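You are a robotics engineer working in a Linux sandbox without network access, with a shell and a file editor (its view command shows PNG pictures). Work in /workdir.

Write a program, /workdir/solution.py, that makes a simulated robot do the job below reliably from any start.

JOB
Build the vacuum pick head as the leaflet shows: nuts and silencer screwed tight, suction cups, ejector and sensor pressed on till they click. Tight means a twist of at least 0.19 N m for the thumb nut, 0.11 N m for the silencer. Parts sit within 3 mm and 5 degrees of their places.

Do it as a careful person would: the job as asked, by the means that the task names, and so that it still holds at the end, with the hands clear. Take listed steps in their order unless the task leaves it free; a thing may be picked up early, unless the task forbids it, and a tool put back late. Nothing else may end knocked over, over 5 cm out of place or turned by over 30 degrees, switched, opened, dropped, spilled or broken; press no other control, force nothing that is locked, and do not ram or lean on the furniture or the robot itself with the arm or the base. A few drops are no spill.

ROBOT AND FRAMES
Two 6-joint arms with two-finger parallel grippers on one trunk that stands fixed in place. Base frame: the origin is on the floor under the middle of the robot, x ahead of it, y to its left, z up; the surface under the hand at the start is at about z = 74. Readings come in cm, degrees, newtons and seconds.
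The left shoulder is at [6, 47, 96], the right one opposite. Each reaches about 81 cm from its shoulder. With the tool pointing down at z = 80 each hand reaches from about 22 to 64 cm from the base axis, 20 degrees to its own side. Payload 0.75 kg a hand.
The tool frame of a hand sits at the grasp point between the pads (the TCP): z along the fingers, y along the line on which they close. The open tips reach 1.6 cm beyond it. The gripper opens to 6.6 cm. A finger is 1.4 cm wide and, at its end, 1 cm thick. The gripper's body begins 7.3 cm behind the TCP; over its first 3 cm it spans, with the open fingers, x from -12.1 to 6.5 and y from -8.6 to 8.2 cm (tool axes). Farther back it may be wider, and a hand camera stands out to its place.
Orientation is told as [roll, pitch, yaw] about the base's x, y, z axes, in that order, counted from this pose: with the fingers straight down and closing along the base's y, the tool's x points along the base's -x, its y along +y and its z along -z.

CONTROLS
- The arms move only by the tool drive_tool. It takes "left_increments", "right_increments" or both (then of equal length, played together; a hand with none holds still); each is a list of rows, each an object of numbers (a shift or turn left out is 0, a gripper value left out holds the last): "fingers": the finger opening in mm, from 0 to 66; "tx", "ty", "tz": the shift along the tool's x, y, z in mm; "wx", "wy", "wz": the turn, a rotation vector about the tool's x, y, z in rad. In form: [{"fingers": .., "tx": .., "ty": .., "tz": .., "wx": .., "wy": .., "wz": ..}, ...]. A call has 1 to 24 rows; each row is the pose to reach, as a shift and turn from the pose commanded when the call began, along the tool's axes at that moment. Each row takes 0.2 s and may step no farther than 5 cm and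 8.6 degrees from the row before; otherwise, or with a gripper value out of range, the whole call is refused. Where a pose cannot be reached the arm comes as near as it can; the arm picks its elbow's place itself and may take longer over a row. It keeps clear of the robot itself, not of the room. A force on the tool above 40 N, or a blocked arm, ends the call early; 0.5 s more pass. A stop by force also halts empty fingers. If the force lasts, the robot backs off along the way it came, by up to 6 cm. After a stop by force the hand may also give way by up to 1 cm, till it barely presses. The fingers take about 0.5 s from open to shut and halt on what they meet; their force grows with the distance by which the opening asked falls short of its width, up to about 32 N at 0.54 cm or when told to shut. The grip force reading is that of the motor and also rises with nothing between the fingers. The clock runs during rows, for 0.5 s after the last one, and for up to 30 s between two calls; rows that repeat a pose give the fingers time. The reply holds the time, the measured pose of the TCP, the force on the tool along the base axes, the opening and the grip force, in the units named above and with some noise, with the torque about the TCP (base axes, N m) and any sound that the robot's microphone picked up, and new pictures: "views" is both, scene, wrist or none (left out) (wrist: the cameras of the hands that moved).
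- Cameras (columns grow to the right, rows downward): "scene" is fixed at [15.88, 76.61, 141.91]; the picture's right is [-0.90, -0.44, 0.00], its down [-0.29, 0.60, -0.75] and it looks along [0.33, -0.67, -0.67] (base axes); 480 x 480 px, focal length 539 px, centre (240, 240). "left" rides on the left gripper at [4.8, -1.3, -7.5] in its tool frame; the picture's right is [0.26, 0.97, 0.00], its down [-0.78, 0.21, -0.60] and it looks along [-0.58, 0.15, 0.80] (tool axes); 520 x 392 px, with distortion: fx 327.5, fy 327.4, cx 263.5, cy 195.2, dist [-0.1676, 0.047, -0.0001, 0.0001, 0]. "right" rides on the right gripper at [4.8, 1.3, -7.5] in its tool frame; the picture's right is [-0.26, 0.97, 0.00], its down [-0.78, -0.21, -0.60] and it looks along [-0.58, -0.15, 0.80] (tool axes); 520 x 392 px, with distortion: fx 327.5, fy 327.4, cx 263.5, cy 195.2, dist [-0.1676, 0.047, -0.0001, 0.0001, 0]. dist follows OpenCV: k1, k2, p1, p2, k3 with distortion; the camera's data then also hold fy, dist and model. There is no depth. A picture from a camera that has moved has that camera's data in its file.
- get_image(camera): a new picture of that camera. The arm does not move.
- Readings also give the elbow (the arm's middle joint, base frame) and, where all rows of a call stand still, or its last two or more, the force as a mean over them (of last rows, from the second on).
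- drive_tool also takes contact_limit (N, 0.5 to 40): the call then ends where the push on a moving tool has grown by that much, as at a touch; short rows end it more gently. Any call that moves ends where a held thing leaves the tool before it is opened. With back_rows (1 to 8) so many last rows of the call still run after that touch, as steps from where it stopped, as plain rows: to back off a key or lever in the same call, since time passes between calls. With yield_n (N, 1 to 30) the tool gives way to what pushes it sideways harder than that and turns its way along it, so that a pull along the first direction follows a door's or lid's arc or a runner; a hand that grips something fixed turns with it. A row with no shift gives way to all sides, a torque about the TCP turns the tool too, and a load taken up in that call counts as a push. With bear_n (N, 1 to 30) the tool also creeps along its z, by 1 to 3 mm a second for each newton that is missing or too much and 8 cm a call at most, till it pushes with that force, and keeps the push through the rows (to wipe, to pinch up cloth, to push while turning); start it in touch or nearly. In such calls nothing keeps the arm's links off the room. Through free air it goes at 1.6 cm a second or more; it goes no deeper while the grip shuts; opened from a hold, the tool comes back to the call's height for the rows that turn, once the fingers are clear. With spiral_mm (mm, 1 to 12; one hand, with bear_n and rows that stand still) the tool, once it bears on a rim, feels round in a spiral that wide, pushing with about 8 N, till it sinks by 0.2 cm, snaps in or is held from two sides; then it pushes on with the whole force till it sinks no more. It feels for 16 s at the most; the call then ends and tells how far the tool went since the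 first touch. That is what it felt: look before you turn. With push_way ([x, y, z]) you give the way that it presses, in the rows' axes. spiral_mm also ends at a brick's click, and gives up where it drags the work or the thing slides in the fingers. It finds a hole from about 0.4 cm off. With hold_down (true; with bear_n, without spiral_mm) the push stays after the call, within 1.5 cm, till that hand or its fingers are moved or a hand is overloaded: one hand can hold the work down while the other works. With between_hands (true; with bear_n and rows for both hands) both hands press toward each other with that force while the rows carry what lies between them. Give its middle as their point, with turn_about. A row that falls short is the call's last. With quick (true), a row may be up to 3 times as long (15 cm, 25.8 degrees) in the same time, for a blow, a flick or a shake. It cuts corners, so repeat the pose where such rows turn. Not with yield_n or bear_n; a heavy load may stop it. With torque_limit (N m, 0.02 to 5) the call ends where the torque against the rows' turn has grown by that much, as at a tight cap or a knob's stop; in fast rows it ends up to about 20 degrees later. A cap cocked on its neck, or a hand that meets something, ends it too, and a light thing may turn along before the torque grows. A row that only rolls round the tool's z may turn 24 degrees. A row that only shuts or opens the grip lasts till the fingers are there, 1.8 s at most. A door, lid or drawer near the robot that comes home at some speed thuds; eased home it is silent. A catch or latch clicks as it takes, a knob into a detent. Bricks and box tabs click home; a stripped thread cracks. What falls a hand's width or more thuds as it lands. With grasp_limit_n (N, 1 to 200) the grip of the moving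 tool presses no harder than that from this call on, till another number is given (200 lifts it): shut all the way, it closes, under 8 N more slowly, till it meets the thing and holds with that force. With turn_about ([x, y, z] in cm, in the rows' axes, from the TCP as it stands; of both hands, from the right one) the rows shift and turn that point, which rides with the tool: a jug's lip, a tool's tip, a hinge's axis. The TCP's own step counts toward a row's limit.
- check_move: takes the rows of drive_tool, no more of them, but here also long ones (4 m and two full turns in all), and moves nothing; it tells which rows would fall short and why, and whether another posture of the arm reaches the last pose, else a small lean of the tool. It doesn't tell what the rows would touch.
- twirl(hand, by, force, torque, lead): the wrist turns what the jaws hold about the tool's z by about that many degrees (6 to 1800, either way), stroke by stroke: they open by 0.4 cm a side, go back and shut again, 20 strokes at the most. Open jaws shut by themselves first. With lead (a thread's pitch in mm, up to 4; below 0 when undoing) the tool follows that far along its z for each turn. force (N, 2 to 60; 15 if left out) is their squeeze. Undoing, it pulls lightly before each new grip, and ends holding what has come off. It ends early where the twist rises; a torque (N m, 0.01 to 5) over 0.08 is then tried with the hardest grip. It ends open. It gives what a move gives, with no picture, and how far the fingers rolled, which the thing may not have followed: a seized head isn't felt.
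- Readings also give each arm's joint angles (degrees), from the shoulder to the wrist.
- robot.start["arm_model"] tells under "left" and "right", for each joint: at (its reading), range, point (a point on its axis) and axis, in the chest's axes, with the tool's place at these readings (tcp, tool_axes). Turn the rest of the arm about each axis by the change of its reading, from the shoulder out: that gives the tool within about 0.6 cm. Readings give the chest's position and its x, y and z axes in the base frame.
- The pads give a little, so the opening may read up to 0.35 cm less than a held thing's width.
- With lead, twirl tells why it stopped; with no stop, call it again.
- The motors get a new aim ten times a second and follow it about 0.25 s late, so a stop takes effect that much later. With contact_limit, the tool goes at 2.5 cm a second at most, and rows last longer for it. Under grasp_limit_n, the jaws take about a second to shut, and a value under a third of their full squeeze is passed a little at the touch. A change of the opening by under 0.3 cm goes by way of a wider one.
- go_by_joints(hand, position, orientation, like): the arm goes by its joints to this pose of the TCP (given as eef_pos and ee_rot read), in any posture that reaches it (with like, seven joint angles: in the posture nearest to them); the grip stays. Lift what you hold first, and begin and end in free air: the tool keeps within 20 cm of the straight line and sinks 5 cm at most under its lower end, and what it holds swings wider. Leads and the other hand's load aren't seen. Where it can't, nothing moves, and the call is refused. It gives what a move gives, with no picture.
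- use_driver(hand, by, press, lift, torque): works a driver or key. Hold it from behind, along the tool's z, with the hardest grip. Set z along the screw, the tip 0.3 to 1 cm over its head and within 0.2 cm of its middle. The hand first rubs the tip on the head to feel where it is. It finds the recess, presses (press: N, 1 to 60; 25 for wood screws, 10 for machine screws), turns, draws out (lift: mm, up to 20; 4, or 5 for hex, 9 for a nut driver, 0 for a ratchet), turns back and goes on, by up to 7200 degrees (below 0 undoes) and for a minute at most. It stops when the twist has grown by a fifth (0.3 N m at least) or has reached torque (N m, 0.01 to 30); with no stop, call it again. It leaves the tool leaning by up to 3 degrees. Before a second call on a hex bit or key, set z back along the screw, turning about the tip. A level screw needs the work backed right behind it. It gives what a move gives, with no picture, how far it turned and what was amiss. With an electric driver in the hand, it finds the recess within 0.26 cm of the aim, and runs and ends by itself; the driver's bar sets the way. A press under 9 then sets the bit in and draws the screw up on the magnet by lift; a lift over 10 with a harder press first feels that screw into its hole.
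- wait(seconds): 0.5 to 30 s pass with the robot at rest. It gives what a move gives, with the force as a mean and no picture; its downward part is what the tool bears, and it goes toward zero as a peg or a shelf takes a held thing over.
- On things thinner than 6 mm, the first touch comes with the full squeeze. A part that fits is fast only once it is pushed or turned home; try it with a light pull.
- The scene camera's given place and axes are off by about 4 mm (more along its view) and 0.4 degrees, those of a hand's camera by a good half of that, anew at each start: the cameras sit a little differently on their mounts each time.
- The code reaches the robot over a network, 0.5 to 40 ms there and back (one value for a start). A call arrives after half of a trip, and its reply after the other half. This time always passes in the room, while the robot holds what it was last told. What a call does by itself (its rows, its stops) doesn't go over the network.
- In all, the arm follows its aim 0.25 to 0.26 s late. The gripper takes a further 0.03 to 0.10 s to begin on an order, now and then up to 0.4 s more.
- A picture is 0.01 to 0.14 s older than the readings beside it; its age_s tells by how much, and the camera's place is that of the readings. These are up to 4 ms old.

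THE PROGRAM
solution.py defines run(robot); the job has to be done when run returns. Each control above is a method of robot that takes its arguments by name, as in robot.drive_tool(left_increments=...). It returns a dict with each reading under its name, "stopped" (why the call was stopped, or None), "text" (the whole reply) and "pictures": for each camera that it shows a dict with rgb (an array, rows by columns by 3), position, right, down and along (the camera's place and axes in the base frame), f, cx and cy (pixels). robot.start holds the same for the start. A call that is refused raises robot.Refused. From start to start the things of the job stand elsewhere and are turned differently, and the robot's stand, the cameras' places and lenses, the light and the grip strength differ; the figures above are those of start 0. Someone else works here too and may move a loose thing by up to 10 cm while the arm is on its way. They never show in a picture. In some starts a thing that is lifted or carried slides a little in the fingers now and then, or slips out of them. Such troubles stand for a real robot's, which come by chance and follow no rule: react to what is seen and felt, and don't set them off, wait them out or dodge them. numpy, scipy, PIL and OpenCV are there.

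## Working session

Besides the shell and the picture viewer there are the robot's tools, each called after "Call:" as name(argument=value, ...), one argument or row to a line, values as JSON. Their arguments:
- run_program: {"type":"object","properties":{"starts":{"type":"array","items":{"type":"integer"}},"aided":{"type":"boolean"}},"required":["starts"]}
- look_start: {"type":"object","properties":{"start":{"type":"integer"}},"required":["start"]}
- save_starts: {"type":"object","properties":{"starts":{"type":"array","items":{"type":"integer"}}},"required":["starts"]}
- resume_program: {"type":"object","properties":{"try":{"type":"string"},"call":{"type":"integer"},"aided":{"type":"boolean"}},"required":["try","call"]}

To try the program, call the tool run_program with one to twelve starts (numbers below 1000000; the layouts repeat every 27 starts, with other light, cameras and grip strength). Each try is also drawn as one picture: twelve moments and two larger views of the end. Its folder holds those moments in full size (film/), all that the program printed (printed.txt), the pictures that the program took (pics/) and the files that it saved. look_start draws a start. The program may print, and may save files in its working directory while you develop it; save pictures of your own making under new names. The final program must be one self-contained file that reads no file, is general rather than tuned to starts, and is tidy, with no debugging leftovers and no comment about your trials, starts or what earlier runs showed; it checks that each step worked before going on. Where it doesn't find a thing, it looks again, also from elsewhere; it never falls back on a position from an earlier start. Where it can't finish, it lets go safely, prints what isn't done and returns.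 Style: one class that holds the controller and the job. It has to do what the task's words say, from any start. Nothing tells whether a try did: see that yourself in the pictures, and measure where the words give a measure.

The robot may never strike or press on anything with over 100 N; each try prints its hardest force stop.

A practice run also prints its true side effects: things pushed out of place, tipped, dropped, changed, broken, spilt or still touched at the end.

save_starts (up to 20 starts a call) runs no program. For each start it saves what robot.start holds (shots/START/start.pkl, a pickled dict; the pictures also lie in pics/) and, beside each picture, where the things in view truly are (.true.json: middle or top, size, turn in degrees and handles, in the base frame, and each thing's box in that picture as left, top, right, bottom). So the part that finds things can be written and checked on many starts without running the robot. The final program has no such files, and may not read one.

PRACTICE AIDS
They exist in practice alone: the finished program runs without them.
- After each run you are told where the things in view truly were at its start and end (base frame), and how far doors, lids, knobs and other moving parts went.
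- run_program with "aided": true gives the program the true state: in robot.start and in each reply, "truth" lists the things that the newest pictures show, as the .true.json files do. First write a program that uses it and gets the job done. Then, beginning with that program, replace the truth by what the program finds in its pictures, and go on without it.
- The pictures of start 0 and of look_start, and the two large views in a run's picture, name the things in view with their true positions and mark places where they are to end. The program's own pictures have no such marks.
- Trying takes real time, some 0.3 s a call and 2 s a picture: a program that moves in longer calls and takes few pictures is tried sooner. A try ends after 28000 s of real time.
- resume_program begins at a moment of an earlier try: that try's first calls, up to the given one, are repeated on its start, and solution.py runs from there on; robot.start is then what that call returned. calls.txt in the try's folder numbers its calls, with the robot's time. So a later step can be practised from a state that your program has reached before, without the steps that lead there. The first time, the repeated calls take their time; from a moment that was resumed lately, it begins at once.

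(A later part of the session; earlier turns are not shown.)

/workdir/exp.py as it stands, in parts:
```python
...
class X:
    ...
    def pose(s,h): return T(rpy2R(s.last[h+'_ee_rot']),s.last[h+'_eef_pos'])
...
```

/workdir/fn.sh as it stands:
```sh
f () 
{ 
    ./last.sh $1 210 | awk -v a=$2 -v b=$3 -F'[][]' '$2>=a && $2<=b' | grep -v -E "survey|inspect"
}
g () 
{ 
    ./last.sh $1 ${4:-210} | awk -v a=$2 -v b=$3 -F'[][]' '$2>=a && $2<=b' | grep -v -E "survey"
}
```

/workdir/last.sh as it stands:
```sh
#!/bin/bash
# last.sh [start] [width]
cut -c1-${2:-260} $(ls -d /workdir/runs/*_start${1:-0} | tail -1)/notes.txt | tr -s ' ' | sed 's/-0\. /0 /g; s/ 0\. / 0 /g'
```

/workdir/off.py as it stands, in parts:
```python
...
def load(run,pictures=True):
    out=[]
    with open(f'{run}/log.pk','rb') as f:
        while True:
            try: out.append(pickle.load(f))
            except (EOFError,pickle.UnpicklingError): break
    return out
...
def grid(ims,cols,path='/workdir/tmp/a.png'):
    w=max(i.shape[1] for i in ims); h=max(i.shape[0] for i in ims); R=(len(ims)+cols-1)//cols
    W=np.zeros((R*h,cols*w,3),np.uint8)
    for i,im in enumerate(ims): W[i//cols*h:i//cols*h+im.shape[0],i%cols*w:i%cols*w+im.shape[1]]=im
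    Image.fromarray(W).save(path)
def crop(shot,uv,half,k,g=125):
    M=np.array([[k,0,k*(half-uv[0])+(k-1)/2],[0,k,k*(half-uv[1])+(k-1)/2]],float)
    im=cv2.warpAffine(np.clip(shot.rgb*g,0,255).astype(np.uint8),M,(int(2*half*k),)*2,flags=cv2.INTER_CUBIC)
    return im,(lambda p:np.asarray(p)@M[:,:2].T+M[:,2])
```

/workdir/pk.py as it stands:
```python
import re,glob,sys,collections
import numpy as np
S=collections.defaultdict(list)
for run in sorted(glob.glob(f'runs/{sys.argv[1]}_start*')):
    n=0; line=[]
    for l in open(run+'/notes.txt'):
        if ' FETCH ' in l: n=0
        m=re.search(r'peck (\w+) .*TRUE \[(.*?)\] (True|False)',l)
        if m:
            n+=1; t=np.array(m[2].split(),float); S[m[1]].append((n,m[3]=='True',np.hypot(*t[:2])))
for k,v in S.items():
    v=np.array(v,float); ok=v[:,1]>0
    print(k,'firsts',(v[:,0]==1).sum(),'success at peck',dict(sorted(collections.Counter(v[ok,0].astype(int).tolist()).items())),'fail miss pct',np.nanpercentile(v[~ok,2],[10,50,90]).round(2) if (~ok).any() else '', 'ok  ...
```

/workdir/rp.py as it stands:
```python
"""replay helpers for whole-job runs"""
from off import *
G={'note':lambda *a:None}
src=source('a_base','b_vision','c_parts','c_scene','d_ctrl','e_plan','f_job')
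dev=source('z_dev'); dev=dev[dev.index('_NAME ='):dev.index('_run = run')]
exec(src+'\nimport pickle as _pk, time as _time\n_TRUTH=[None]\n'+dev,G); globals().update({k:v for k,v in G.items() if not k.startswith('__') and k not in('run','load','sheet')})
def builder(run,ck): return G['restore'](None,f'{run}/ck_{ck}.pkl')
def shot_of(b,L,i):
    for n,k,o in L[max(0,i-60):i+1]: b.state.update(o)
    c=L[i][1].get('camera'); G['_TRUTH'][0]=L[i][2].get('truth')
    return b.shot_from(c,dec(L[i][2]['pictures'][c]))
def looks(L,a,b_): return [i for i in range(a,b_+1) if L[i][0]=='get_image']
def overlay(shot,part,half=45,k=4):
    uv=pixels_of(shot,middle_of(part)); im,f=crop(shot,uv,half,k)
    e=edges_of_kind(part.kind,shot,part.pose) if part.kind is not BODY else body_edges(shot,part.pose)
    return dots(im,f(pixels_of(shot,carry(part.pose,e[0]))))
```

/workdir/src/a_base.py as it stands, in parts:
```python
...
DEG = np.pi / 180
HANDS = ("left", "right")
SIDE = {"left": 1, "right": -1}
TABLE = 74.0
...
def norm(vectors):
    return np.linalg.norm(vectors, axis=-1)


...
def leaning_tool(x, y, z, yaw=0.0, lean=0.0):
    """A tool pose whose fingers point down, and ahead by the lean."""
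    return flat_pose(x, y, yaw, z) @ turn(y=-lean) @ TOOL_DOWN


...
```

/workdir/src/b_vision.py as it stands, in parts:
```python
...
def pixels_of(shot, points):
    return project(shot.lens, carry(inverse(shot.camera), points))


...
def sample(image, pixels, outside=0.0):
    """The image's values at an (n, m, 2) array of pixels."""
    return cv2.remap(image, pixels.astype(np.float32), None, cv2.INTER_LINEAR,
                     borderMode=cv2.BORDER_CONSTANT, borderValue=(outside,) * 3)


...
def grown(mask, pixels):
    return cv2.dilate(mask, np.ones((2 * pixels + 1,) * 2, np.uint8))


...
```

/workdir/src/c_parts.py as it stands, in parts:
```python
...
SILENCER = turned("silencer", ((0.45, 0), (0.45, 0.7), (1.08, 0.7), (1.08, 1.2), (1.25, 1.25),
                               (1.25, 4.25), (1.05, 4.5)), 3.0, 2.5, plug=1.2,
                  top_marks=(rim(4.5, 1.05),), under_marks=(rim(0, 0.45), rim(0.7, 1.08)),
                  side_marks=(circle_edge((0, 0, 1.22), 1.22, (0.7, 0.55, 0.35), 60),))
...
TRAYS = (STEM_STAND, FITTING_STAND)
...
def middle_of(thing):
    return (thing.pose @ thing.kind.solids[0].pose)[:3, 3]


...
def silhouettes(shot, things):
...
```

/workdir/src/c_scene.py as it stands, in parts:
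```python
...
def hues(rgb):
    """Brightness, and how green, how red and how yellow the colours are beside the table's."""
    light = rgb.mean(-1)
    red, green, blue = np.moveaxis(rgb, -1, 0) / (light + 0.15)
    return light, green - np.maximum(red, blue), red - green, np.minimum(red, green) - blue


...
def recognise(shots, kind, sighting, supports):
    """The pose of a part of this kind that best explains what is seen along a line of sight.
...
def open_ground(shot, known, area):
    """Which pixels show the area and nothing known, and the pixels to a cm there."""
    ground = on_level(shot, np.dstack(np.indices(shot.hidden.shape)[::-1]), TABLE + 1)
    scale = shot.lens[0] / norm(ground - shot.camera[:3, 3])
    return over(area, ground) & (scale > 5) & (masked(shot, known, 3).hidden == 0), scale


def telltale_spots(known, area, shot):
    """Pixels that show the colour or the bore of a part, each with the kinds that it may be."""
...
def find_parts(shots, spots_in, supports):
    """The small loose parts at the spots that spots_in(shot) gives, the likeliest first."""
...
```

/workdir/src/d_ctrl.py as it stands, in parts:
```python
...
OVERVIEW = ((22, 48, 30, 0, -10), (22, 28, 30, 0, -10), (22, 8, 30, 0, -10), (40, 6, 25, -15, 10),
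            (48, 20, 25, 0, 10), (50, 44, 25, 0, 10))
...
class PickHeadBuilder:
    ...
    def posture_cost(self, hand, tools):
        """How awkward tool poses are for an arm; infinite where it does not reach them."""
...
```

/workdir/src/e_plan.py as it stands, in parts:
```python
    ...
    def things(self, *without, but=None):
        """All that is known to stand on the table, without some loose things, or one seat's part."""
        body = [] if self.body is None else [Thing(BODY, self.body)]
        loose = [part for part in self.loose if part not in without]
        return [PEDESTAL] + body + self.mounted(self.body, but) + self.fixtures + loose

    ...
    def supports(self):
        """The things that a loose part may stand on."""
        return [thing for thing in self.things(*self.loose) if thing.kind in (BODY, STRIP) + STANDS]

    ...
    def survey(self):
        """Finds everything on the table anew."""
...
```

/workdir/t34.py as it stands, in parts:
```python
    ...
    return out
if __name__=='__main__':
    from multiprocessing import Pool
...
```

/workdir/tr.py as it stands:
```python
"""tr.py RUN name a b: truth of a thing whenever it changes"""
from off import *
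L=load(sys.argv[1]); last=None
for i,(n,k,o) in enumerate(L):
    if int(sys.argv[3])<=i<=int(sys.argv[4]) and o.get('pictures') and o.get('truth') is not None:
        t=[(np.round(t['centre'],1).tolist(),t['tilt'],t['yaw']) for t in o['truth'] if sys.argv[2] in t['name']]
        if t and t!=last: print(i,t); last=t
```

```bash
cd /workdir && . ./fn.sh; g 143 515 565 170; echo; g 143 655 695 170 | head -30; python3 pk.py 029 | tail -12
```

```text
[519] peck silencer [-0.05 -0.01 0.17] 0.16 [0.02 0.09 0.15] TRUE [ 0.07 0.41 -0.13] False
[526] peck silencer [0.19 0.07 0.68] 0.13 [0.28 0.01 0.12] TRUE [ 0.59 0.09 -0.16] False
[529] load 0.09 [-0.02 -0.01 0.01] 112 110 0.99 (112, 114) H [ 0.09 0 3.24] true-est [-0.21 0.63 -0.2 ] tilt 1/0
[529] body [-0.17 0.05 -0.05] 103 0.76
[534] peck silencer [-0.02 -0.02 0.37] 0.06 [-0.1 -0.12 -0.29] TRUE [-0.03 0.03 -0.49] False
[539] peck silencer [ 0.03 -0.04 0.32] -0.29 [ 0.04 -0.1 -0.29] TRUE [-0.18 -0.09 -0.49] False
[546] peck silencer [0.03 0.02 0.32] 0.15 [0.08 0.04 0.13] TRUE [ 0.47 0.34 -0.07] False
[553] peck silencer [ 0.09 -0.07 0.43] 0.14 [0.07 0.11 0.12] TRUE [ 0.07 -0.04 -0.08] False
[560] peck silencer [-0.01 0.06 0.16] 0.16 [-0.01 0.05 0.15] TRUE [ 0.19 0.53 -0.05] False
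[561] SETBACK the silencer does not go home
[563] load 0.08 [-0.04 -0.01 0.03] 105 101 0.93 (105, 106) H [ 0.09 0 3.24] true-est [-0.18 0.72 -0.22] tilt 1/1
[565] load -0.05 [-0.04 -0.01 0.01] 91 84 0.81 (91, 92) H [ 0.09 0 3.24] true-est [ 0.01 0.44 -0.12] tilt 1/0

[655] peck silencer [-0.05 -0.05 0.56] 0.1 [0.05 0.18 0.09] TRUE [-0.02 0.49 -0.07] False
[662] peck silencer [-0.1 0.05 0.11] 0.04 [-0.26 -0.02 -0.32] TRUE [-0.11 0.03 -0.48] False
[665] load -0.08 [-0.02 0 0.02] 106 102 0.94 (106, 110) H [0.05 0 3.34] true-est [-0.26 0.6 -0.21] tilt 1/0
[665] body [-1.05 0.38 -0.16] 104 0.76
[670] peck silencer [0 0.01 0.25] -0.3 [-0.08 -0.06 -0.3 ] TRUE [-0.05 -0.05 -0.51] False
[674] peck silencer [ 0.01 -0.03 0.4 ] -0.3 [ 0.03 -0.05 -0.31] TRUE [-0.24 -0.15 -0.52] False
[680] peck silencer [0 0.08 0.24] 0.1 [0.06 0.08 0.09] TRUE [ 0.4 0.24 -0.12] False
[685] peck silencer [0.03 0.01 0.51] 0.14 [0.06 0.06 0.11] TRUE [-0.01 -0.2 -0.09] False
[690] peck silencer [0.05 0.05 0.13] 0.1 [0.06 0.07 0.09] TRUE [ 0.22 0.41 -0.12] False
[691] SETBACK the silencer does not go home
[693] load -0.06 [-0.01 0.01 -0.01] 109 106 0.96 (109, 108) H [0.05 0 3.34] true-est [-0.25 0.64 -0.23] tilt 1/0
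[695] load -0.07 [-0.06 -0.01 0.07] 94 86 0.82 (94, 92) H [0.05 0 3.34] true-est [-0.04 0.36 -0.17] tilt 1/0
stem firsts 48 success at peck {1: 36, 2: 5, 3: 6, 4: 1} fail miss pct [0.05 0.17 0.36] ok miss [0.13 0.34]
nut firsts 24 success at peck {1: 22, 2: 2} fail miss pct [0.05 0.07 0.1 ] ok miss [0.13 0.25]
silencer firsts 14 success at peck {1: 9, 2: 1, 4: 1, 7: 1} fail miss pct [0.05 0.19 0.49] ok miss [0.12 0.17]
ejector firsts 12 success at peck {1: 11, 3: 1} fail miss pct [0.16 0.3  0.44] ok miss [0.08 0.18]
sensor firsts 12 success at peck {1: 9, 2: 1, 3: 1, 5: 1} fail miss pct [0.05 0.15 0.31] ok miss [0.09 0.16]
cup firsts 48 success at peck {1: 47, 2: 1} fail miss pct [0.06 0.06 0.06] ok miss [0.1 0.2]
```

```bash
cd /workdir && . ./fn.sh; g 149 200 345 190; python3 tr.py runs/029_start149 "retaining strip" 200 400; g 149 690 900 200 | head -50; python3 tr.py runs/029_start149 "ejector cartridge" 600 900
```

```text
[201] body [-0.3 0.05 0.06] 508 0.95
[201] sits stem [ 0 -0.02 -0.01] 0.98 102 true [ 7.5 -2.9 4. ] tilt 0 yaw 160
[201] CK 3 clock 377.9 cpu 106
[206] inspect strip [ 73.37 -25.18 74.4 ] str(73,-25,0.0 m0.91)
[206] SWEEP -0.65 [array([ 73.36, -37.55, 76.09]), array([ 62.61, -35.24, 76.09]), array([ 68.04, -25.79, 74. ])]
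[208] sight strip [-0.07 -0.09 -0.02] 1.2 24 1.0
[212] haul [0.02 0.05 0 ] [0. 0 0.] -0.02
[218] inspect strip [ 68.04 -25.79 74.4 ] str(72,-25,0.0 m0.83)
[218] SETBACK the strip is not where it was
[239] body [ 0.14 -0.06 0.03] 1200 0.9
[244] inspect strip [ 71.98 -24.86 74.4 ] str(72,-25,0.0 m0.84)
[244] SWEEP -0.09 [array([ 72.72, -29.91, 75.93]), array([ 64.2 , -27.03, 75.93]), array([ 64.58, -22.42, 74. ])]
[246] sight strip [-0.04 -0.14 -0.03] 0.7 41 1.0
[250] haul [ 0.14 0.11 0 ] [0. 0 0.] 0.15
[256] inspect strip [ 64.58 -22.42 74.4 ] str(71,-25,0.0 m0.86)
[256] SETBACK the strip is not where it was
[281] body [0.02 0.08 0.08] 295 0.92
[286] inspect strip [ 71.25 -24.54 74.4 ] str(71,-25,0.0 m0.84)
[286] SWEEP 0.31 [array([ 71.58, -31.15, 76.05]), array([ 65.02, -28.71, 76.05]), array([ 66.16, -22.79, 74. ])]
[288] sight strip [ 0.02 -0.03 0 ] 0.3 47 1.0
[293] haul [-0.02 0.07 0 ] [0. 0 0.] 0.2
[299] inspect strip [ 66.16 -22.79 74.4 ] str(70,-24,0.0 m0.90)
[299] SETBACK the strip is not where it was
[324] body [-0.16 -0.06 -0.11] 811 0.88
[329] inspect strip [ 70.31 -24.04 74.4 ] str(70,-24,0.0 m0.79)
[329] FETCH strip right cost 7.1 lean 30/30 grip [-5.12 0 1.58] -> seat
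[332] sight strip [-0.03 -0.04 -0.1 ] 1.1 107 1.0
[338] sight strip [ 0.05 0.01 -0.08] 0.1 99 1.0
[338] at grasp [ 0.03 0.21 -0.31] true-est [0.52 0.81 0.19] tilt 0/1
[339] shut 2.73 2.8
[344] load 0.02 [0 0 0.01] 79 80 0.95 (79, 79) H [3.6 0 4.25] true-est [0.24 0.39 0.06] tilt 1/1
[344] body [ 0.17 0.09 -0.01] 60 0.98
201 [([73.8, -24.4, 74.4], 0, 79.0)]
216 [([72.5, -24.1, 74.4], 0, 72.0)]
254 [([71.8, -23.8, 74.4], 0, 70.0)]
297 [([70.7, -23.3, 74.4], 0, 65.0)]
340 [([70.6, -23.2, 74.4], 0, 65.0)]
344 [([38.8, 8.1, 84.2], 1, 90.0)]
367 [([38.4, 8.0, 77.3], 0, 90.0)]
[695] inspect ejector [27.13 4.11 75.6 ] eje(27,4,0.1 m0.96) sen(29,-5,0.0 m0.92)
[695] FETCH ejector left cost 0.9 lean 0/0 grip [0. 0 3.65] -> seat
[698] sight ejector [0. 0 0.] 0.0 0 0.0
[698] SETBACK the ejector is not where it was
[722] body [-0.22 0 0.04] 1209 0.84
[726] inspect ejector [25.63 -3.21 75.57] sen(29,-5,0.0 m0.89) eje(26,-4,1.0 t90 m0.79)
[730] inspect sensor [29.29 -4.61 75.67] sen(29,-5,0.0 m0.96) eje(26,-4,1.1 t91 m0.69)
[730] SHIFT sensor left cost 0.3 lean 0/0 grip [0. 0 2.8] -> [28.8 14. 74. ] 1.0
[734] sight sensor [-0.12 0.05 -0.03] 2.0 128 0.9
[739] sight sensor [ 0.06 0.02 -0.1 ] 0.3 122 0.92
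[739] at grasp [ 0.02 -0.12 -0.12] true-est [0.36 0.27 0.06] tilt 0/2
[740] shut 2.08 2.2
[744] load -0.02 [0 0 -0.01] 88 88 0.93 (88, 88) H [-0.02 0 2.92] true-est [ 0.1 0.19 -0.01] tilt 1/0
[748] placed [-0.04 0.1 -0.03] [28.8 14. 74. ]
[755] inspect ejector [25.58 -3.97 75. ] eje(26,-4,0.8 t89 m0.75)
[759] inspect sensor [28.76 14.1 75.65] sen(29,14,-0.0 m0.99)
[759] SHIFT sensor left cost 0.3 lean 0/0 grip [0. 0 2.8] -> [28.8 20. 74. ] 1.0
[761] sight sensor [-0.09 0.03 0.06] 1.6 130 0.92
[764] sight sensor [ 0.06 0.01 -0.02] 0.2 123 0.92
[764] at grasp [ 0.01 -0.05 -0.04] true-est [ 0.07 0.2 -0.06] tilt 0/2
[765] shut 2.08 2.2
[769] load -0.02 [0 0 0.] 87 87 0.93 (87, 87) H [-0.02 0 2.84] true-est [ 0.04 0.27 -0.03] tilt 2/0
[773] placed [-0.08 0.09 0 ] [28.8 20. 74. ]
[780] inspect ejector [25.57 -3.89 74.82] eje(26,-4,0.9 t93 m0.83)
[780] SETBACK the ejector cannot be grasped
[806] body [0.16 0.02 0.08] 278 0.84
[811] inspect ejector [25.58 -3.89 74.81] eje(26,-4,0.9 t92 m0.78)
[811] SETBACK the ejector cannot be grasped
[837] body [-0.09 0.02 -0.09] 675 0.85
[842] inspect ejector [25.6 -3.86 74.72] eje(26,-4,0.8 t90 m0.75)
[842] SETBACK the ejector cannot be grasped
[864] body [ 0.02 -0.04 0.01] 1220 0.84
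[868] inspect ejector [25.59 -3.9 74.8 ] eje(26,-4,1.0 t91 m0.76)
[868] FETCH ejector left cost 7.9 lean 45/46 grip [0. 0.88 3.28] -> seat
[872] sight ejector [ 0.1 0.27 -0.1 ] 4.2 68 1.0
[876] sight ejector [ 0.01 0.04 -0.04] 1.3 68 1.0
[876] at grasp [-0.13 0.04 -0.01] true-est [ 0.27 -0.02 0.16] tilt 90/86
[877] shut 1.74 1.9
[882] load 0.02 [ 0.07 -0.01 -0.09] 34 35 0.94 (34, 34) H [-1.51 0 2.98] true-est [ 0.21 0.48 -0.3 ] tilt 3/0
[882] body [ 0.34 0.03 -0.02] 218 0.84
[887] peck ejector [ 0.01 -0.07 0.25] -0.21 [-0.1 -0.09 -0.56] TRUE [-0.02 0.02 -0.87] True
[889] pressed 10 0.18 heard: snap
[894] body [-0.29 0.03 0.02] 330 0.84
[894] sits ejector [ 0.01 -0.02 -0.05] 0.96 65 true [-5.46 3.31 2.6 ] tilt 3 yaw 52
[894] CK 8 clock 1565.0 cpu 380
[898] inspect sensor [28.64 20.05 75.64] cup(36,26,0.0 m0.98) sen(29,20,-0.0 m0.88)
[898] FETCH sensor left cost 1.1 lean 8/7 grip [ 0.16 0 3.54] -> seat
[900] sight sensor [-0.06 -0.03 0.12] 1.9 130 0.92
607 [([34.8, -40.9, 75.6], 0, 145.0)]
681 [([34.8, -41.1, 75.6], 0, 145.0)]
684 [([27.4, 3.9, 78.9], 1, 175.0)]
693 [([27.3, 4.4, 75.6], 0, 175.0)]
698 [([26.0, -2.9, 75.4], 49, 170.0)]
703 [([25.9, -3.7, 75.0], 90, 168.0)]
878 [([25.9, -3.8, 75.0], 90, 169.0)]
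882 [([44.2, 13.3, 81.3], 3, -40.0)]
894 [([44.2, 13.1, 76.6], 3, -39.0)]
```

```bash
cd /workdir && . ./fn.sh; g 150 760 915 180 | grep -v "sight\|shut"; python3 tr.py runs/029_start150 "suction cup" 770 900 | cut -c1-220
```

```text
[764] load -0.03 [0. 0.01 0.03] 45 45 1.0 (45, 45) H [ 0.2 0 2.74] true-est [-0.13 -0.25 0.01] tilt 1/0
[764] body [-0.2 0.01 0 ] 257 0.92
[768] peck cup [-0.03 -0.03 0.37] -0.33 [-0.05 0.01 -0.33] TRUE [ 0.01 -0.05 -0.32] True
[769] pressed 7 -0.02 heard: snap
[774] body [ 0.13 -0.05 -0.09] 635 0.82
[774] sits cup [ 0 0.03 -0.05] 0.97 63 true [ 2.6 -2.81 7. ] tilt 0 yaw 193
[774] CK 12 clock 1202.5 cpu 193
[778] inspect cup [54.24 44.69 75.11] cup(54,45,1.2 t88 m0.80)
[778] FETCH cup left cost 9.5 lean 60/28 grip [0. 0.78 1.85] -> seat
[785] at grasp [ 0.02 -0.01 0.15] true-est [ 0.04 -0.31 -0.17] tilt 88/89
[788] SETBACK the cup cannot be brought there as it is held
[790] load 0.03 [ 0.03 0 -0.05] 39 39 0.8 (39, 49) H [-1.25 0 1.44] true-est [ 0.05 -0.3 -0.12] tilt 87/88
[792] load 0.04 [ 0.02 0 -0.05] 41 47 0.91 (41, 52) H [-1.25 0 1.44] true-est [-0.21 -0.18 -0.1 ] tilt 68/70
[796] placed [-0.01 -0.01 0.06] [44.23 9.37 74.73]
[827] body [ 0.04 -0.05 -0.05] 732 0.86
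[827] SETBACK no cup is to be seen
[853] body [0.16 0.07 0.03] 1559 0.75
[858] inspect cup [43.24 10.14 75.32] cup(43,10,1.1 t88 m0.86)
[858] SHIFT cup left cost 11.4 lean 90/2 grip [0. 1.25 1.4 ] -> [33.6 -0.95 75.12] 0.0
[863] at grasp [-0.02 0.05 0.07] true-est [-0.3 -0.22 -0.09] tilt 88/87
[868] load 0.0 [0 0 0.] 59 59 0.91 (59, 64) H [-1.35 0 1.21] true-est [-0.45 -0.12 -0.08] tilt 89/88
[872] placed [ 0.05 -0.03 -0.03] [33.6 -0.95 75.12]
[879] inspect cup [33.65 -0.03 75.16] cup(34,-0,1.0 t87 m0.80)
[879] FETCH cup left cost 6.8 lean 60/27 grip [0. 1.08 2.02] -> seat
[884] at grasp [-0.01 0.05 0 ] true-est [-0.43 -0.16 -0.02] tilt 88/87
[887] SETBACK the cup cannot be brought there as it is held
[889] load 0.0 [-0.02 0 0.03] 47 48 0.96 (47, 48) H [-1.21 0 1.95] true-est [-0.36 -0.04 0.09] tilt 88/88
[891] load 0.02 [-0.01 0 0.02] 49 49 1.0 (49, 51) H [-1.21 0 1.95] true-est [-0.23 -0.24 0.01] tilt 70/70
[895] placed [ 0.1 -0.11 -0.04] [44.23 9.37 74.73]
774 [([38.5, 19.7, 81.0], 0, 146.0), ([43.6, 19.6, 81.0], 0, -169.0), ([54.3, 44.4, 75.1], 88, -69.0), ([33.5, 19.8, 81.0], 0, -167.0)]
787 [([38.5, 19.7, 81.0], 0, 146.0), ([43.6, 19.6, 81.0], 0, -169.0), ([54.2, 44.5, 75.1], 88, -67.0), ([33.5, 19.8, 81.0], 0, -167.0)]
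790 [([38.5, 19.7, 81.0], 0, 146.0), ([43.6, 19.6, 81.0], 0, -169.0), ([54.3, 44.4, 83.0], 87, -68.0), ([33.5, 19.8, 81.0], 0, -167.0)]
792 [([38.5, 19.7, 81.0], 0, 146.0), ([43.6, 19.6, 81.0], 0, -169.0), ([43.3, 10.0, 78.3], 68, 32.0), ([33.5, 19.8, 81.0], 0, -167.0)]
804 [([38.5, 19.7, 81.0], 0, 146.0), ([43.6, 19.6, 81.0], 0, -169.0), ([43.1, 10.0, 75.1], 88, 44.0), ([33.5, 19.8, 81.0], 0, -167.0)]
865 [([38.5, 19.7, 81.0], 0, 146.0), ([43.6, 19.6, 81.0], 0, -169.0), ([43.1, 10.1, 75.1], 87, 42.0), ([33.5, 19.8, 81.0], 0, -167.0)]
868 [([38.5, 19.7, 81.0], 0, 146.0), ([43.6, 19.6, 81.0], 0, -169.0), ([33.2, -0.2, 78.6], 89, -3.0), ([33.5, 19.8, 81.0], 0, -167.0)]
877 [([38.5, 19.7, 81.0], 0, 146.0), ([43.6, 19.6, 81.0], 0, -169.0), ([33.2, -0.2, 75.1], 88, -3.0), ([33.5, 19.8, 81.0], 0, -167.0)]
886 [([38.5, 19.7, 81.0], 0, 146.0), ([43.6, 19.6, 81.0], 0, -169.0), ([33.2, -0.3, 75.2], 88, -5.0), ([33.5, 19.8, 81.0], 0, -167.0)]
889 [([38.5, 19.7, 81.0], 0, 146.0), ([43.6, 19.6, 81.0], 0, -169.0), ([33.1, -0.3, 82.7], 88, -6.0), ([33.5, 19.8, 81.0], 0, -167.0)]
891 [([38.5, 19.7, 81.0], 0, 146.0), ([43.6, 19.6, 81.0], 0, -169.0), ([43.2, 9.8, 78.5], 70, 29.0), ([33.5, 19.8, 81.0], 0, -167.0)]
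```

```bash
cd /workdir && . ./fn.sh; g 151 430 540 180 | grep -v "shut"; python3 tr.py runs/029_start151 "silencer" 400 560 | cut -c1-220; g 153 380 425 180;  python3 tr.py runs/029_start153 "pick head body" 300 430 | cut -c1-220; g 148 225 285 170
```

```text
[430] body [-1.32 0.2 -0.23] 518 0.8
[430] sits nut [-0.01 0.04 -0.16] 0.82 83 true [12.4 -2.9 4.4] tilt 0 yaw 347
[430] CK 6 clock 740.3 cpu 116
[434] inspect silencer [59.75 -1.81 76.34] sil(60,-2,0.1 m0.87)
[434] SHIFT silencer right cost 7.1 lean 38/38 grip [-0.22 -0.22 3.4 ] -> [ 51.2 -22. 74. ] 1.0
[436] sight silencer [-0.07 -0.02 -0.01] 0.0 13 0.08
[436] SETBACK the silencer is not where it was
[460] body [ 0.09 0.04 -0.05] 856 0.86
[460] second pass silencer sil(54,0,1.3 t89 m0.55) sil(22,-12,-0.0 m0.28) sil(21,-29,-0.0 m0.23) sil(22,9,-0.0 m0.17)
[464] second pass silencer sil(53,0,1.3 t89 m0.72)
[464] inspect silencer [54.16 0.01 75.14] sil(53,0,1.3 t89 m0.72) cup(54,9,0.1 m1.00)
[464] SHIFT silencer left cost 15.1 lean 120/31 grip [0. 1.08 2.38] -> [31.21 16.41 75.25] 0.0
[466] sight silencer [ 0.07 -0.09 -0.07] 1.4 139 0.83
[469] sight silencer [0.02 0.03 0.06] 1.1 134 0.83
[469] at grasp [-0.03 -0.04 0 ] true-est [ 0.06 0.48 -0.01] tilt 90/89
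[474] load 0.04 [ 0.06 0 -0.05] 124 114 0.88 (124, 120) H [ 2.63 0 -0.25] true-est [-0.07 0.13 0 ] tilt 90/90
[478] placed [ 0.07 -0.08 -0.06] [31.21 16.41 75.25]
[485] inspect silencer [32.87 17.92 75.25] cup(28,12,0.1 m0.98) sil(33,18,1.2 t89 m0.82)
[485] SHIFT silencer left cost 8.4 lean 52/37 grip [0. 0.71 3.55] -> [22.8 6. 74. ] 1.0
[487] sight silencer [-0.02 0.02 -0.04] 2.2 122 0.8
[490] sight silencer [0.03 0.02 0.02] 0.3 120 0.83
[490] at grasp [ 0.06 0.06 -0.03] true-est [ 0.06 0.29 -0.04] tilt 90/87
[496] load 0.03 [0 -0.04 0.01] 107 106 0.9 (107, 108) H [ 2.33 0 2.74] true-est [ 0.27 0.26 -0.04] tilt 3/1
[500] placed [-0.01 -0.02 -0.01] [22.8 6. 74. ]
[507] second pass silencer sil(24,7,-0.1 m0.37)
[507] inspect silencer [22.79 5.98 76.25] cup(28,12,0.0 m1.00) cup(31,5,0.1 m0.98)
[507] SETBACK the silencer is not where it was
[533] body [-0.04 0.02 0.03] 257 0.87
[538] inspect silencer [23.35 6.18 76.24] cup(28,12,0.1 m1.00) cup(31,5,0.1 m1.00) sil(23,6,0.0 m0.91)
[538] FETCH silencer right cost 0.8 lean 0/0 grip [0. 0 3.5] -> seat
405 [([59.9, -1.3, 76.2], 0, -3.0)]
436 [([53.3, 0.8, 75.3], 90, 72.0)]
471 [([53.3, 0.8, 75.2], 90, 71.0)]
474 [([32.8, 18.0, 79.0], 90, 138.0)]
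483 [([32.8, 18.1, 75.2], 90, 136.0)]
496 [([23.1, 6.3, 79.9], 3, -139.0)]
505 [([23.1, 6.3, 76.2], 0, -138.0)]
548 [([23.1, 6.3, 76.2], 0, -139.0)]
552 [([44.2, -2.9, 81.8], 0, 86.0)]
[388] tighten -12 0.31 0.02 
[393] body [ 0.75 -0.11 -0.59] 175 0.44
[393] SETBACK the body is not where it was
[414] body [ 2.14 -0.1 -0.76] 1182 0.79
[417] body [ 0.22 -0.06 0.12] 382 0.87
[417] sits nut [-0.05 0.01 0.06] 0.96 96 true [-12.38 -2.95 4.4 ] tilt 0 yaw 206
[417] CK 5 clock 662.2 cpu 126
[421] inspect nut [ 39.16 -35.78 75.11] nut(39,-36,0.5 m0.93)
[421] FETCH nut right cost 1.6 lean 0/0 grip [0. 0 2.2] -> seat
[423] sight nut [-0.02 -0.01 0.06] 0.1 97 0.97
309 [([38.8, -5.6, 76.4], 0, -18.0)]
315 [([38.7, -5.6, 76.4], 0, -18.0)]
321 [([38.7, -5.7, 76.4], 0, -18.0)]
328 [([38.6, -5.7, 76.4], 0, -18.0)]
333 [([38.6, -5.8, 76.4], 0, -18.0)]
341 [([38.5, -5.9, 76.4], 0, -17.0)]
359 [([38.5, -6.0, 76.4], 0, -17.0)]
365 [([38.5, -6.0, 76.4], 0, -16.0)]
393 [([38.6, -6.0, 76.4], 0, -17.0)]
[225] inspect strip [ 61.63 -42.48 75.41] str(62,-43,0.9 t4 m0.99)
[225] FETCH strip right cost 2.3 lean 0/4 grip [0. 0 1.75] -> seat
[227] sight strip [-0.02 0.07 -0.08] 1.0 143 1.0
[230] sight strip [ 0.02 0 -0.03] 1.2 145 1.0
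[230] at grasp [-0.03 0.01 0.01] true-est [0.29 0.57 0.26] tilt 5/4
[231] shut 2.69 2.8
[235] load 0.08 [ 0.01 0 -0.01] 111 111 1.0 (111, 113) H [0.02 0 1.74] true-est [0.03 0.38 0.07] tilt 2/0
[235] body [-0.02 0.04 -0.05] 81 1.0
[247] caught 2.84 2.41 [0.17 0.11] TRUE [ 0.23 0.22 -0.76]
[250] caught 2.66 2.17 [0.06 0.13] TRUE [ 0.32 0.45 -0.94]
[252] caught 2.64 2.17 [0. 0.] TRUE [ 0.46 0.6 -0.96]
[254] caught 2.6 2.17 [0. 0.] TRUE [ 0.45 0.5 -1. ]
[256] caught 2.55 2.17 [0. 0.] TRUE [ 0.42 0.55 -1.05]
[258] caught 2.51 2.17 [0. 0.] TRUE [ 0.45 0.55 -1.09]
[266] load 3.69 [ 0.08 0 -0.22] 109 47 0.99 (50, 109) H [0.02 0 1.74] true-est [0.09 0.4 0.32] tilt 4/0
[266] body [-0.08 -0.03 0.01] 64 1.0
[284] lowered -0.02
```

```bash
cd /workdir && cat > t41.py <<'E'
import re,glob,sys,numpy as np,collections
np.set_printoptions(precision=2,suppress=True,linewidth=200)
D=collections.defaultdict(list)
for f in sorted(glob.glob('runs/02[89]_start*/notes.txt')+glob.glob('runs/03*_start*/notes.txt')):
    for l in open(f):
        if ' peck ' in l:
            V=[np.array(x.split(),float) for x in re.findall(r'\[([-\d\. nan]+)\]',l)[1:]]
            if len(V)>2: D[l.split()[2]].append((V[1][2],V[2][2],l.split()[-1]=='True'))
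for k,v in D.items():
    v=np.array(v); print(k,'no:',sorted((a,b) for a,b,c in v.tolist() if not c)[:14],'max',v[v[:,2]==0,0].max(initial=-9)); print('   yes:',sorted((a,b) for a,b,c in v.tolist() if c)[-8:],np.percentile(v[v[:,2]==1,0],[0,50]))
E
python3 t41.py
cat > t42.py <<'E'
from rp import *
run='runs/029_start151'; L=load(run); b=builder(run,'6'); ims=[]
for i in looks(L,430,434)+looks(L,460,464)[-2:]+looks(L,503,507):
    s=shot_of(b,L,i); T=[t for t in G['_TRUTH'][0] if t['name']=='silencer']
    if not T: continue
    uv=pixels_of(s,np.array(T[0]['centre'])); light,green,red,yellow=hues(cv2.GaussianBlur(s.rgb,(0,0),.8)); x,y=uv.astype(int)
    w=(slice(y-25,y+25),slice(x-25,x+25)); print(i,s.hand,'table yellow',np.median(yellow[(s.hidden==0)&(light>.7)]).round(3),'light',np.median(light).round(2),'part',np.percentile(yellow[w],[50,75,90,97]).round(3),np.percentile(light[w],[50,90]))
    ims.append(crop(s,uv,60,2)[0])
grid(ims,4)
run='runs/029_start150'; L=load(run); b=builder(run,'12'); G['note']=print; G['report']=lambda b,t=None:[(p.kind.name,middle_of(p).round(1),round(p.pose[2,2],1),round(p.merit,2)) for p in (b.loose if t is None else t)]
idx=looks(L,800,827); shots=[shot_of(b,L,i) for i in idx]; b.overview=lambda n:shots; b.survey()
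print([(t.kind.name,t.pose[:2,3],round(t.merit,2)) for t in b.fixtures],b.table)
print(G['report'](b,find_parts(shots,partial(telltale_spots,[t for t in b.things() if t.kind not in TRAYS],b.table),b.supports())))
E
python3 t42.py
```

```text
stem no: [(-0.34, -0.45), (-0.34, -0.41), (-0.34, -0.37), (-0.32, -0.38), (-0.3, -0.32), (-0.24, -0.16), (-0.23, -0.21), (-0.21, -0.13), (-0.17, -0.2), (-0.17, -0.2), (-0.16, -0.22), (-0.13, -0.17), (-0.13, -0.16), (-0.13, -0.08)] max 0.16
   yes: [(-0.37, -0.44), (-0.37, -0.44), (-0.37, -0.29), (-0.36, -0.39), (-0.36, -0.15), (-0.35, -0.49), (-0.35, -0.41), (-0.35, -0.37)] [-1.22 -0.47]
nut no: [(-0.26, -0.51), (-0.15, -0.19)] max -0.15
   yes: [(-0.34, -0.46), (-0.31, -0.35), (-0.3, -0.53), (-0.3, -0.28), (-0.3, -0.24), (-0.27, -0.52), (-0.27, -0.3), (-0.26, -0.31)] [-0.58 -0.45]
silencer no: [(-0.35, -0.45), (-0.34, -0.5), (-0.34, -0.48), (-0.34, -0.47), (-0.34, -0.43), (-0.32, -0.48), (-0.31, -0.57), (-0.31, -0.52), (-0.3, -0.51), (-0.3, -0.36), (-0.29, -0.55), (-0.29, -0.49), (-0.29, -0.49), (-0.29, -0.45)] max 0.15
   yes: [(-0.42, -0.39), (-0.41, -0.45), (-0.39, -0.48), (-0.38, -0.48), (-0.36, -0.52), (-0.36, -0.51), (-0.36, -0.46), (-0.35, -0.46)] [-0.57 -0.42]
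ejector no: [(-0.33, -0.45), (-0.26, -0.38), (-0.02, -0.15), (0.03, -0.15), (0.03, -0.12), (0.13, -0.1), (0.15, -0.06), (0.16, -0.07), (0.16, -0.06), (0.17, -0.05)] max 0.17
   yes: [(-0.42, -0.59), (-0.42, -0.57), (-0.41, -0.56), (-0.4, -0.5), (-0.39, -0.51), (-0.39, -0.44), (-0.38, -0.48), (-0.37, -0.35)] [-0.73 -0.44]
sensor no: [(-0.3, -0.34), (-0.28, -0.3), (-0.26, -0.41), (-0.11, -0.26), (-0.04, -0.23), (0.02, -0.13), (0.03, -0.16)] max 0.03
   yes: [(-0.38, -0.42), (-0.36, -0.53), (-0.36, -0.47), (-0.34, -0.44), (-0.34, -0.38), (-0.32, -0.56), (-0.32, -0.34), (-0.3, -0.29)] [-0.73 -0.4 ]
cup no: [(-0.21, -0.2), (0.06, 0.03)] max 0.06
   yes: [(-0.34, -0.41), (-0.33, -0.32), (-0.29, -0.36), (-0.27, -0.31), (-0.27, -0.2), (-0.26, -0.34), (-0.26, -0.27), (-0.25, -0.3)] [-0.66 -0.46]
430 right table yellow 0.001 light 0.92 part [0.01 0.03 0.05 0.08] [0.89 1.  ]
432 right table yellow 0.006 light 0.96 part [0.04 0.07 0.08 0.08] [0.89 1.37]
434 right table yellow 0.004 light 0.92 part [0.04 0.07 0.08 0.08] [0.9  1.25]
462 left table yellow -0.002 light 0.95 part [0.03 0.05 0.07 0.07] [0.82 1.2 ]
464 left table yellow -0.001 light 0.81 part [0.03 0.05 0.07 0.07] [0.76 1.1 ]
505 left table yellow -0.007 light 0.4 part [0.03 0.06 0.07 0.07] [0.7  1.11]
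507 left table yellow -0.003 light 0.55 part [0.03 0.06 0.07 0.07] [0.66 1.12]
  body [ 0.04 -0.05 -0.05] 732 0.86
survey []
[('leaflet', array([68. , 12.8]), np.float32(0.65)), ('stem stand', array([48.17, 39.8 ]), np.float64(0.93)), ('fitting stand', array([ 40.84, -21.76]), np.float64(0.97)), ('strip rest', array([ 53.89, -24.25]), np.float64(0.84))] ((np.float64(21.600000000000016), np.float64(-54.79999999999967), 0), (79.0, np.float64(65.0), 0))
[('nut', array([44.3, 39.9, 75.5]), np.float64(1.0), np.float64(0.15)), ('nut', array([44.5, 35.5, 75.9]), np.float64(-0.1), np.float64(0.13))]
```

View /workdir/tmp/a.png

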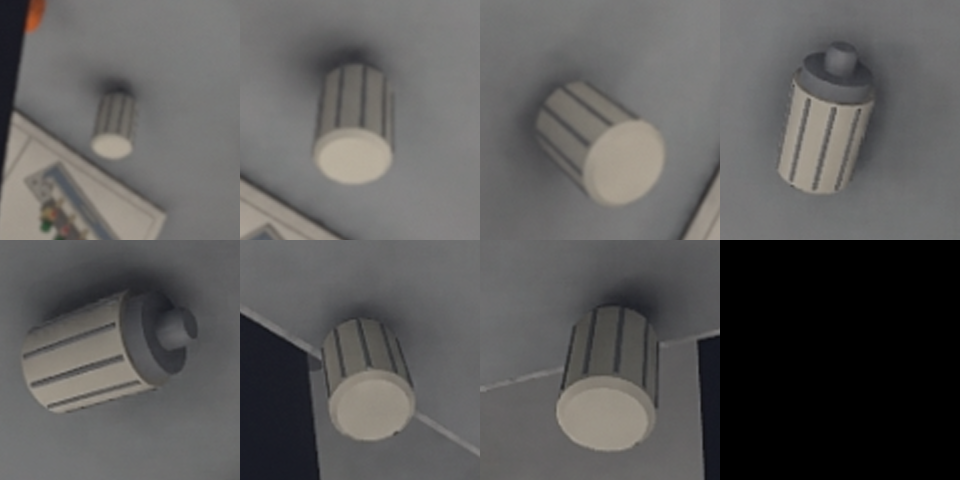

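```bash
cd /workdir && cat > t42.py <<'E'
from rp import *
ims=[]
def show(b,L,idx,name,near,area):
    known=[t for t in b.things(*b.loose) if t.kind not in TRAYS]
    for i in idx:
        s=shot_of(b,L,i); uv=pixels_of(s,np.array(near))
        if not (0<uv[0]<520 and 0<uv[1]<392): continue
        free,scale=open_ground(s,known,area); x,y=uv.astype(int)
        sp=[(p.round(),k[0].name) for p,k in telltale_spots(known,area,s) if norm(p-uv)<40]
        print(i,uv.round(),free[y,x],s.hidden[y,x],[t.kind.name for t in known if silhouettes(s,[t])[y,x]],sp)
        ims.append(cv2.resize(np.uint8(np.clip(s.rgb*125*(.55+.45*free[...,None]),0,255)),None,fx=.6,fy=.6))
run='runs/029_start151'; L=load(run); b=builder(run,'6')
show(b,L,looks(L,460,464)[-2:],'silencer',(53.3,.3,75.3),b.table)
run='runs/029_start150'; L=load(run); b=builder(run,'12')
show(b,L,looks(L,800,827),'cup',(43.1,10,75.1),b.table)
grid(ims,4)
E
python3 t42.py
```

```text
462 [251.  74.] True 0 [] [(array([249.,  86.]), 'silencer')]
464 [285. 118.] True 0 [] [(array([273., 128.]), 'silencer')]
808 [117. 171.] False 1 [] []
```

View /workdir/tmp/a.png

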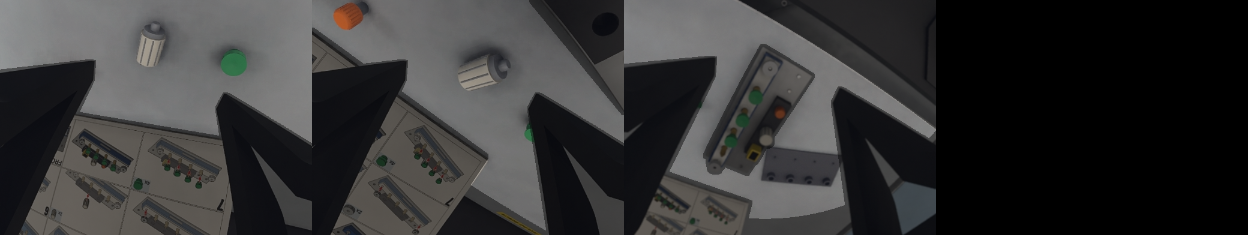

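```bash
cd /workdir && cat > t43.py <<'E'
from rp import *
run='runs/029_start151'; L=load(run); b=builder(run,'6')
shots=[shot_of(b,L,i) for i in looks(L,460,464)[-2:]]
for s,px in zip(shots,((249,86),(273,128))):
    p=recognise(shots,SILENCER,partial(on_level,s,np.array(px,float)),b.supports()); print(middle_of(p),p.pose[:3,2],p.merit)
m=np.array([54.16,0,75]); area=np.clip([m-9,m+9],*b.table); known=[t for t in b.things(*b.loose) if t.kind not in TRAYS]
print([(p.kind.name,middle_of(p),p.pose[2,2],p.merit) for p in find_parts(shots,partial(telltale_spots,known,area),b.supports())])
# coverage
pts=np.stack(np.meshgrid(np.arange(22,79,2.),np.arange(-62,63,2.),[75.],indexing='ij'),-1)[:,:,0]
s0={h:shot_of(b,L,[i for i in looks(L,436,464) if L[i][1]['camera']==h][0]) for h in HANDS}
def cover(ahead,aside,spin,OV=OVERVIEW):
    c=np.zeros(pts.shape[:2],int); n=0
    for hand in HANDS:
        for x,y,height,yaw,lean in OV:
            tool=leaning_tool(x+ahead*(x<45),SIDE[hand]*(y+aside),TABLE+height,SIDE[hand]*(yaw+spin)*DEG,lean*DEG)
            if np.isfinite(b.posture_cost(hand,tool)):
                n+=1; s=replace(s0[hand],camera=tool@b.mount[hand]); hid=grown(s.hidden,10); cv2.rectangle(hid,(0,0),(520,392),1,20)
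                c+=(sample(hid,pixels_of(s,pts),1)==0)&(norm(pts-s.camera[:3,3])<60)
    return n,c
if __name__=='__main__':
  for v in ((0,0,0),(6,-6,-20),(3,10,15),(3,-4,-12),(-3,3,10),(4,-2,12),(-3,-5,-15),(0,-4,20),(2,2,-15),(0,-8,10)):
    n,c=cover(*v); print(v,n,'holes',(c==0).sum(),'single',(c==1).sum(),'holes x<66,|y|<56',((c==0)&(pts[...,0]<66)&(abs(pts[...,1])<56)).sum())
  n,c=cover(0,0,0); print('\n'.join(''.join(str(min(v,9)) if v else '.' for v in r[::-1]) for r in c[::-1]))
E
python3 t43.py
```

```text
[53.15  0.38 75.32] [ 0.95 -0.32  0.02] 0.7225157739293865
[52.27 -0.34 76.03] [0. 0. 1.] 0.3430961401009593
[('cup', array([54.16,  8.74, 75.09]), np.float64(0.9999994591839141), np.float64(1.0)), ('silencer', array([52.93,  0.06, 76.07]), np.float64(-0.9998883723121375), np.float64(0.3610332170746414))]
(0, 0, 0) 12 holes 147 single 654 holes x<66,|y|<56 53
(6, -6, -20) 10 holes 174 single 590 holes x<66,|y|<56 36
(3, 10, 15) 12 holes 247 single 613 holes x<66,|y|<56 153
(3, -4, -12) 12 holes 146 single 512 holes x<66,|y|<56 36
(-3, 3, 10) 12 holes 151 single 694 holes x<66,|y|<56 102
(4, -2, 12) 12 holes 95 single 571 holes x<66,|y|<56 39
(-3, -5, -15) 12 holes 191 single 591 holes x<66,|y|<56 40
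(0, -4, 20) 12 holes 93 single 617 holes x<66,|y|<56 34
(2, 2, -15) 12 holes 111 single 578 holes x<66,|y|<56 34
(0, -8, 10) 10 holes 258 single 663 holes x<66,|y|<56 47
111111111112222111111122223222222222221221111111....11111111...
111111111112221111111122222222222222221121111111....11111111...
.11111111111221111111122221222222222211111111111....1111111....
.11111111111121111111122221122222222211.1111111.....1111111....
..1111111111111111111112221122222222211.1111111.....111111.....
..11111111111.111111112221111222222221..111111......111111.....
...1111111122.11111222222111122222322...122221...111111111.....
.1233222222343323333343342222346655331112433332222232222322222.
222333333333344543344433432234556655211123443233333144333322322
222233344444455545444433443334556655222122445533444344443333222
222224444444445555554433433333456653222222555544443344443332222
222233444444446554444444433333456653322233444334433344433322222
222233344444434444444444433332234433322333444333322244433222222
222233334333333444444444322222223422222233343333222223232222222
222223222333332344445444333333333422333333353333222223211122222
222111222333332244334444333333333433333333322232222222111111122
111111222233322123333443333333333333333333222221122221111111111
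111111122223211113333343333333333333333333222211111111111111111
1111111222222111123333431111111111122222211222111111.111111111.
11111111222211111122221111111111..11111111..11111111..11111111.
11111111222211111122221111111111..1111111...1111111...1111111..
11111111122211111112221111111111..1111111...1111111...1111111..
11111111112211111111221111111111..1111111...1111111...1111111..
1111111111211111111121111111111...111111....111111....111111...
1111111221211111111231122211122..12211121..1221111...1222111...
22221111223322122222321223333221.12333321..12222321111221122111
222222222333333333233223333333321233333321.13333332211332222111
222222222333333333333223333333322333333332233333333333322222222
222222222233333333333223333333322333333332233333333333222222222
```

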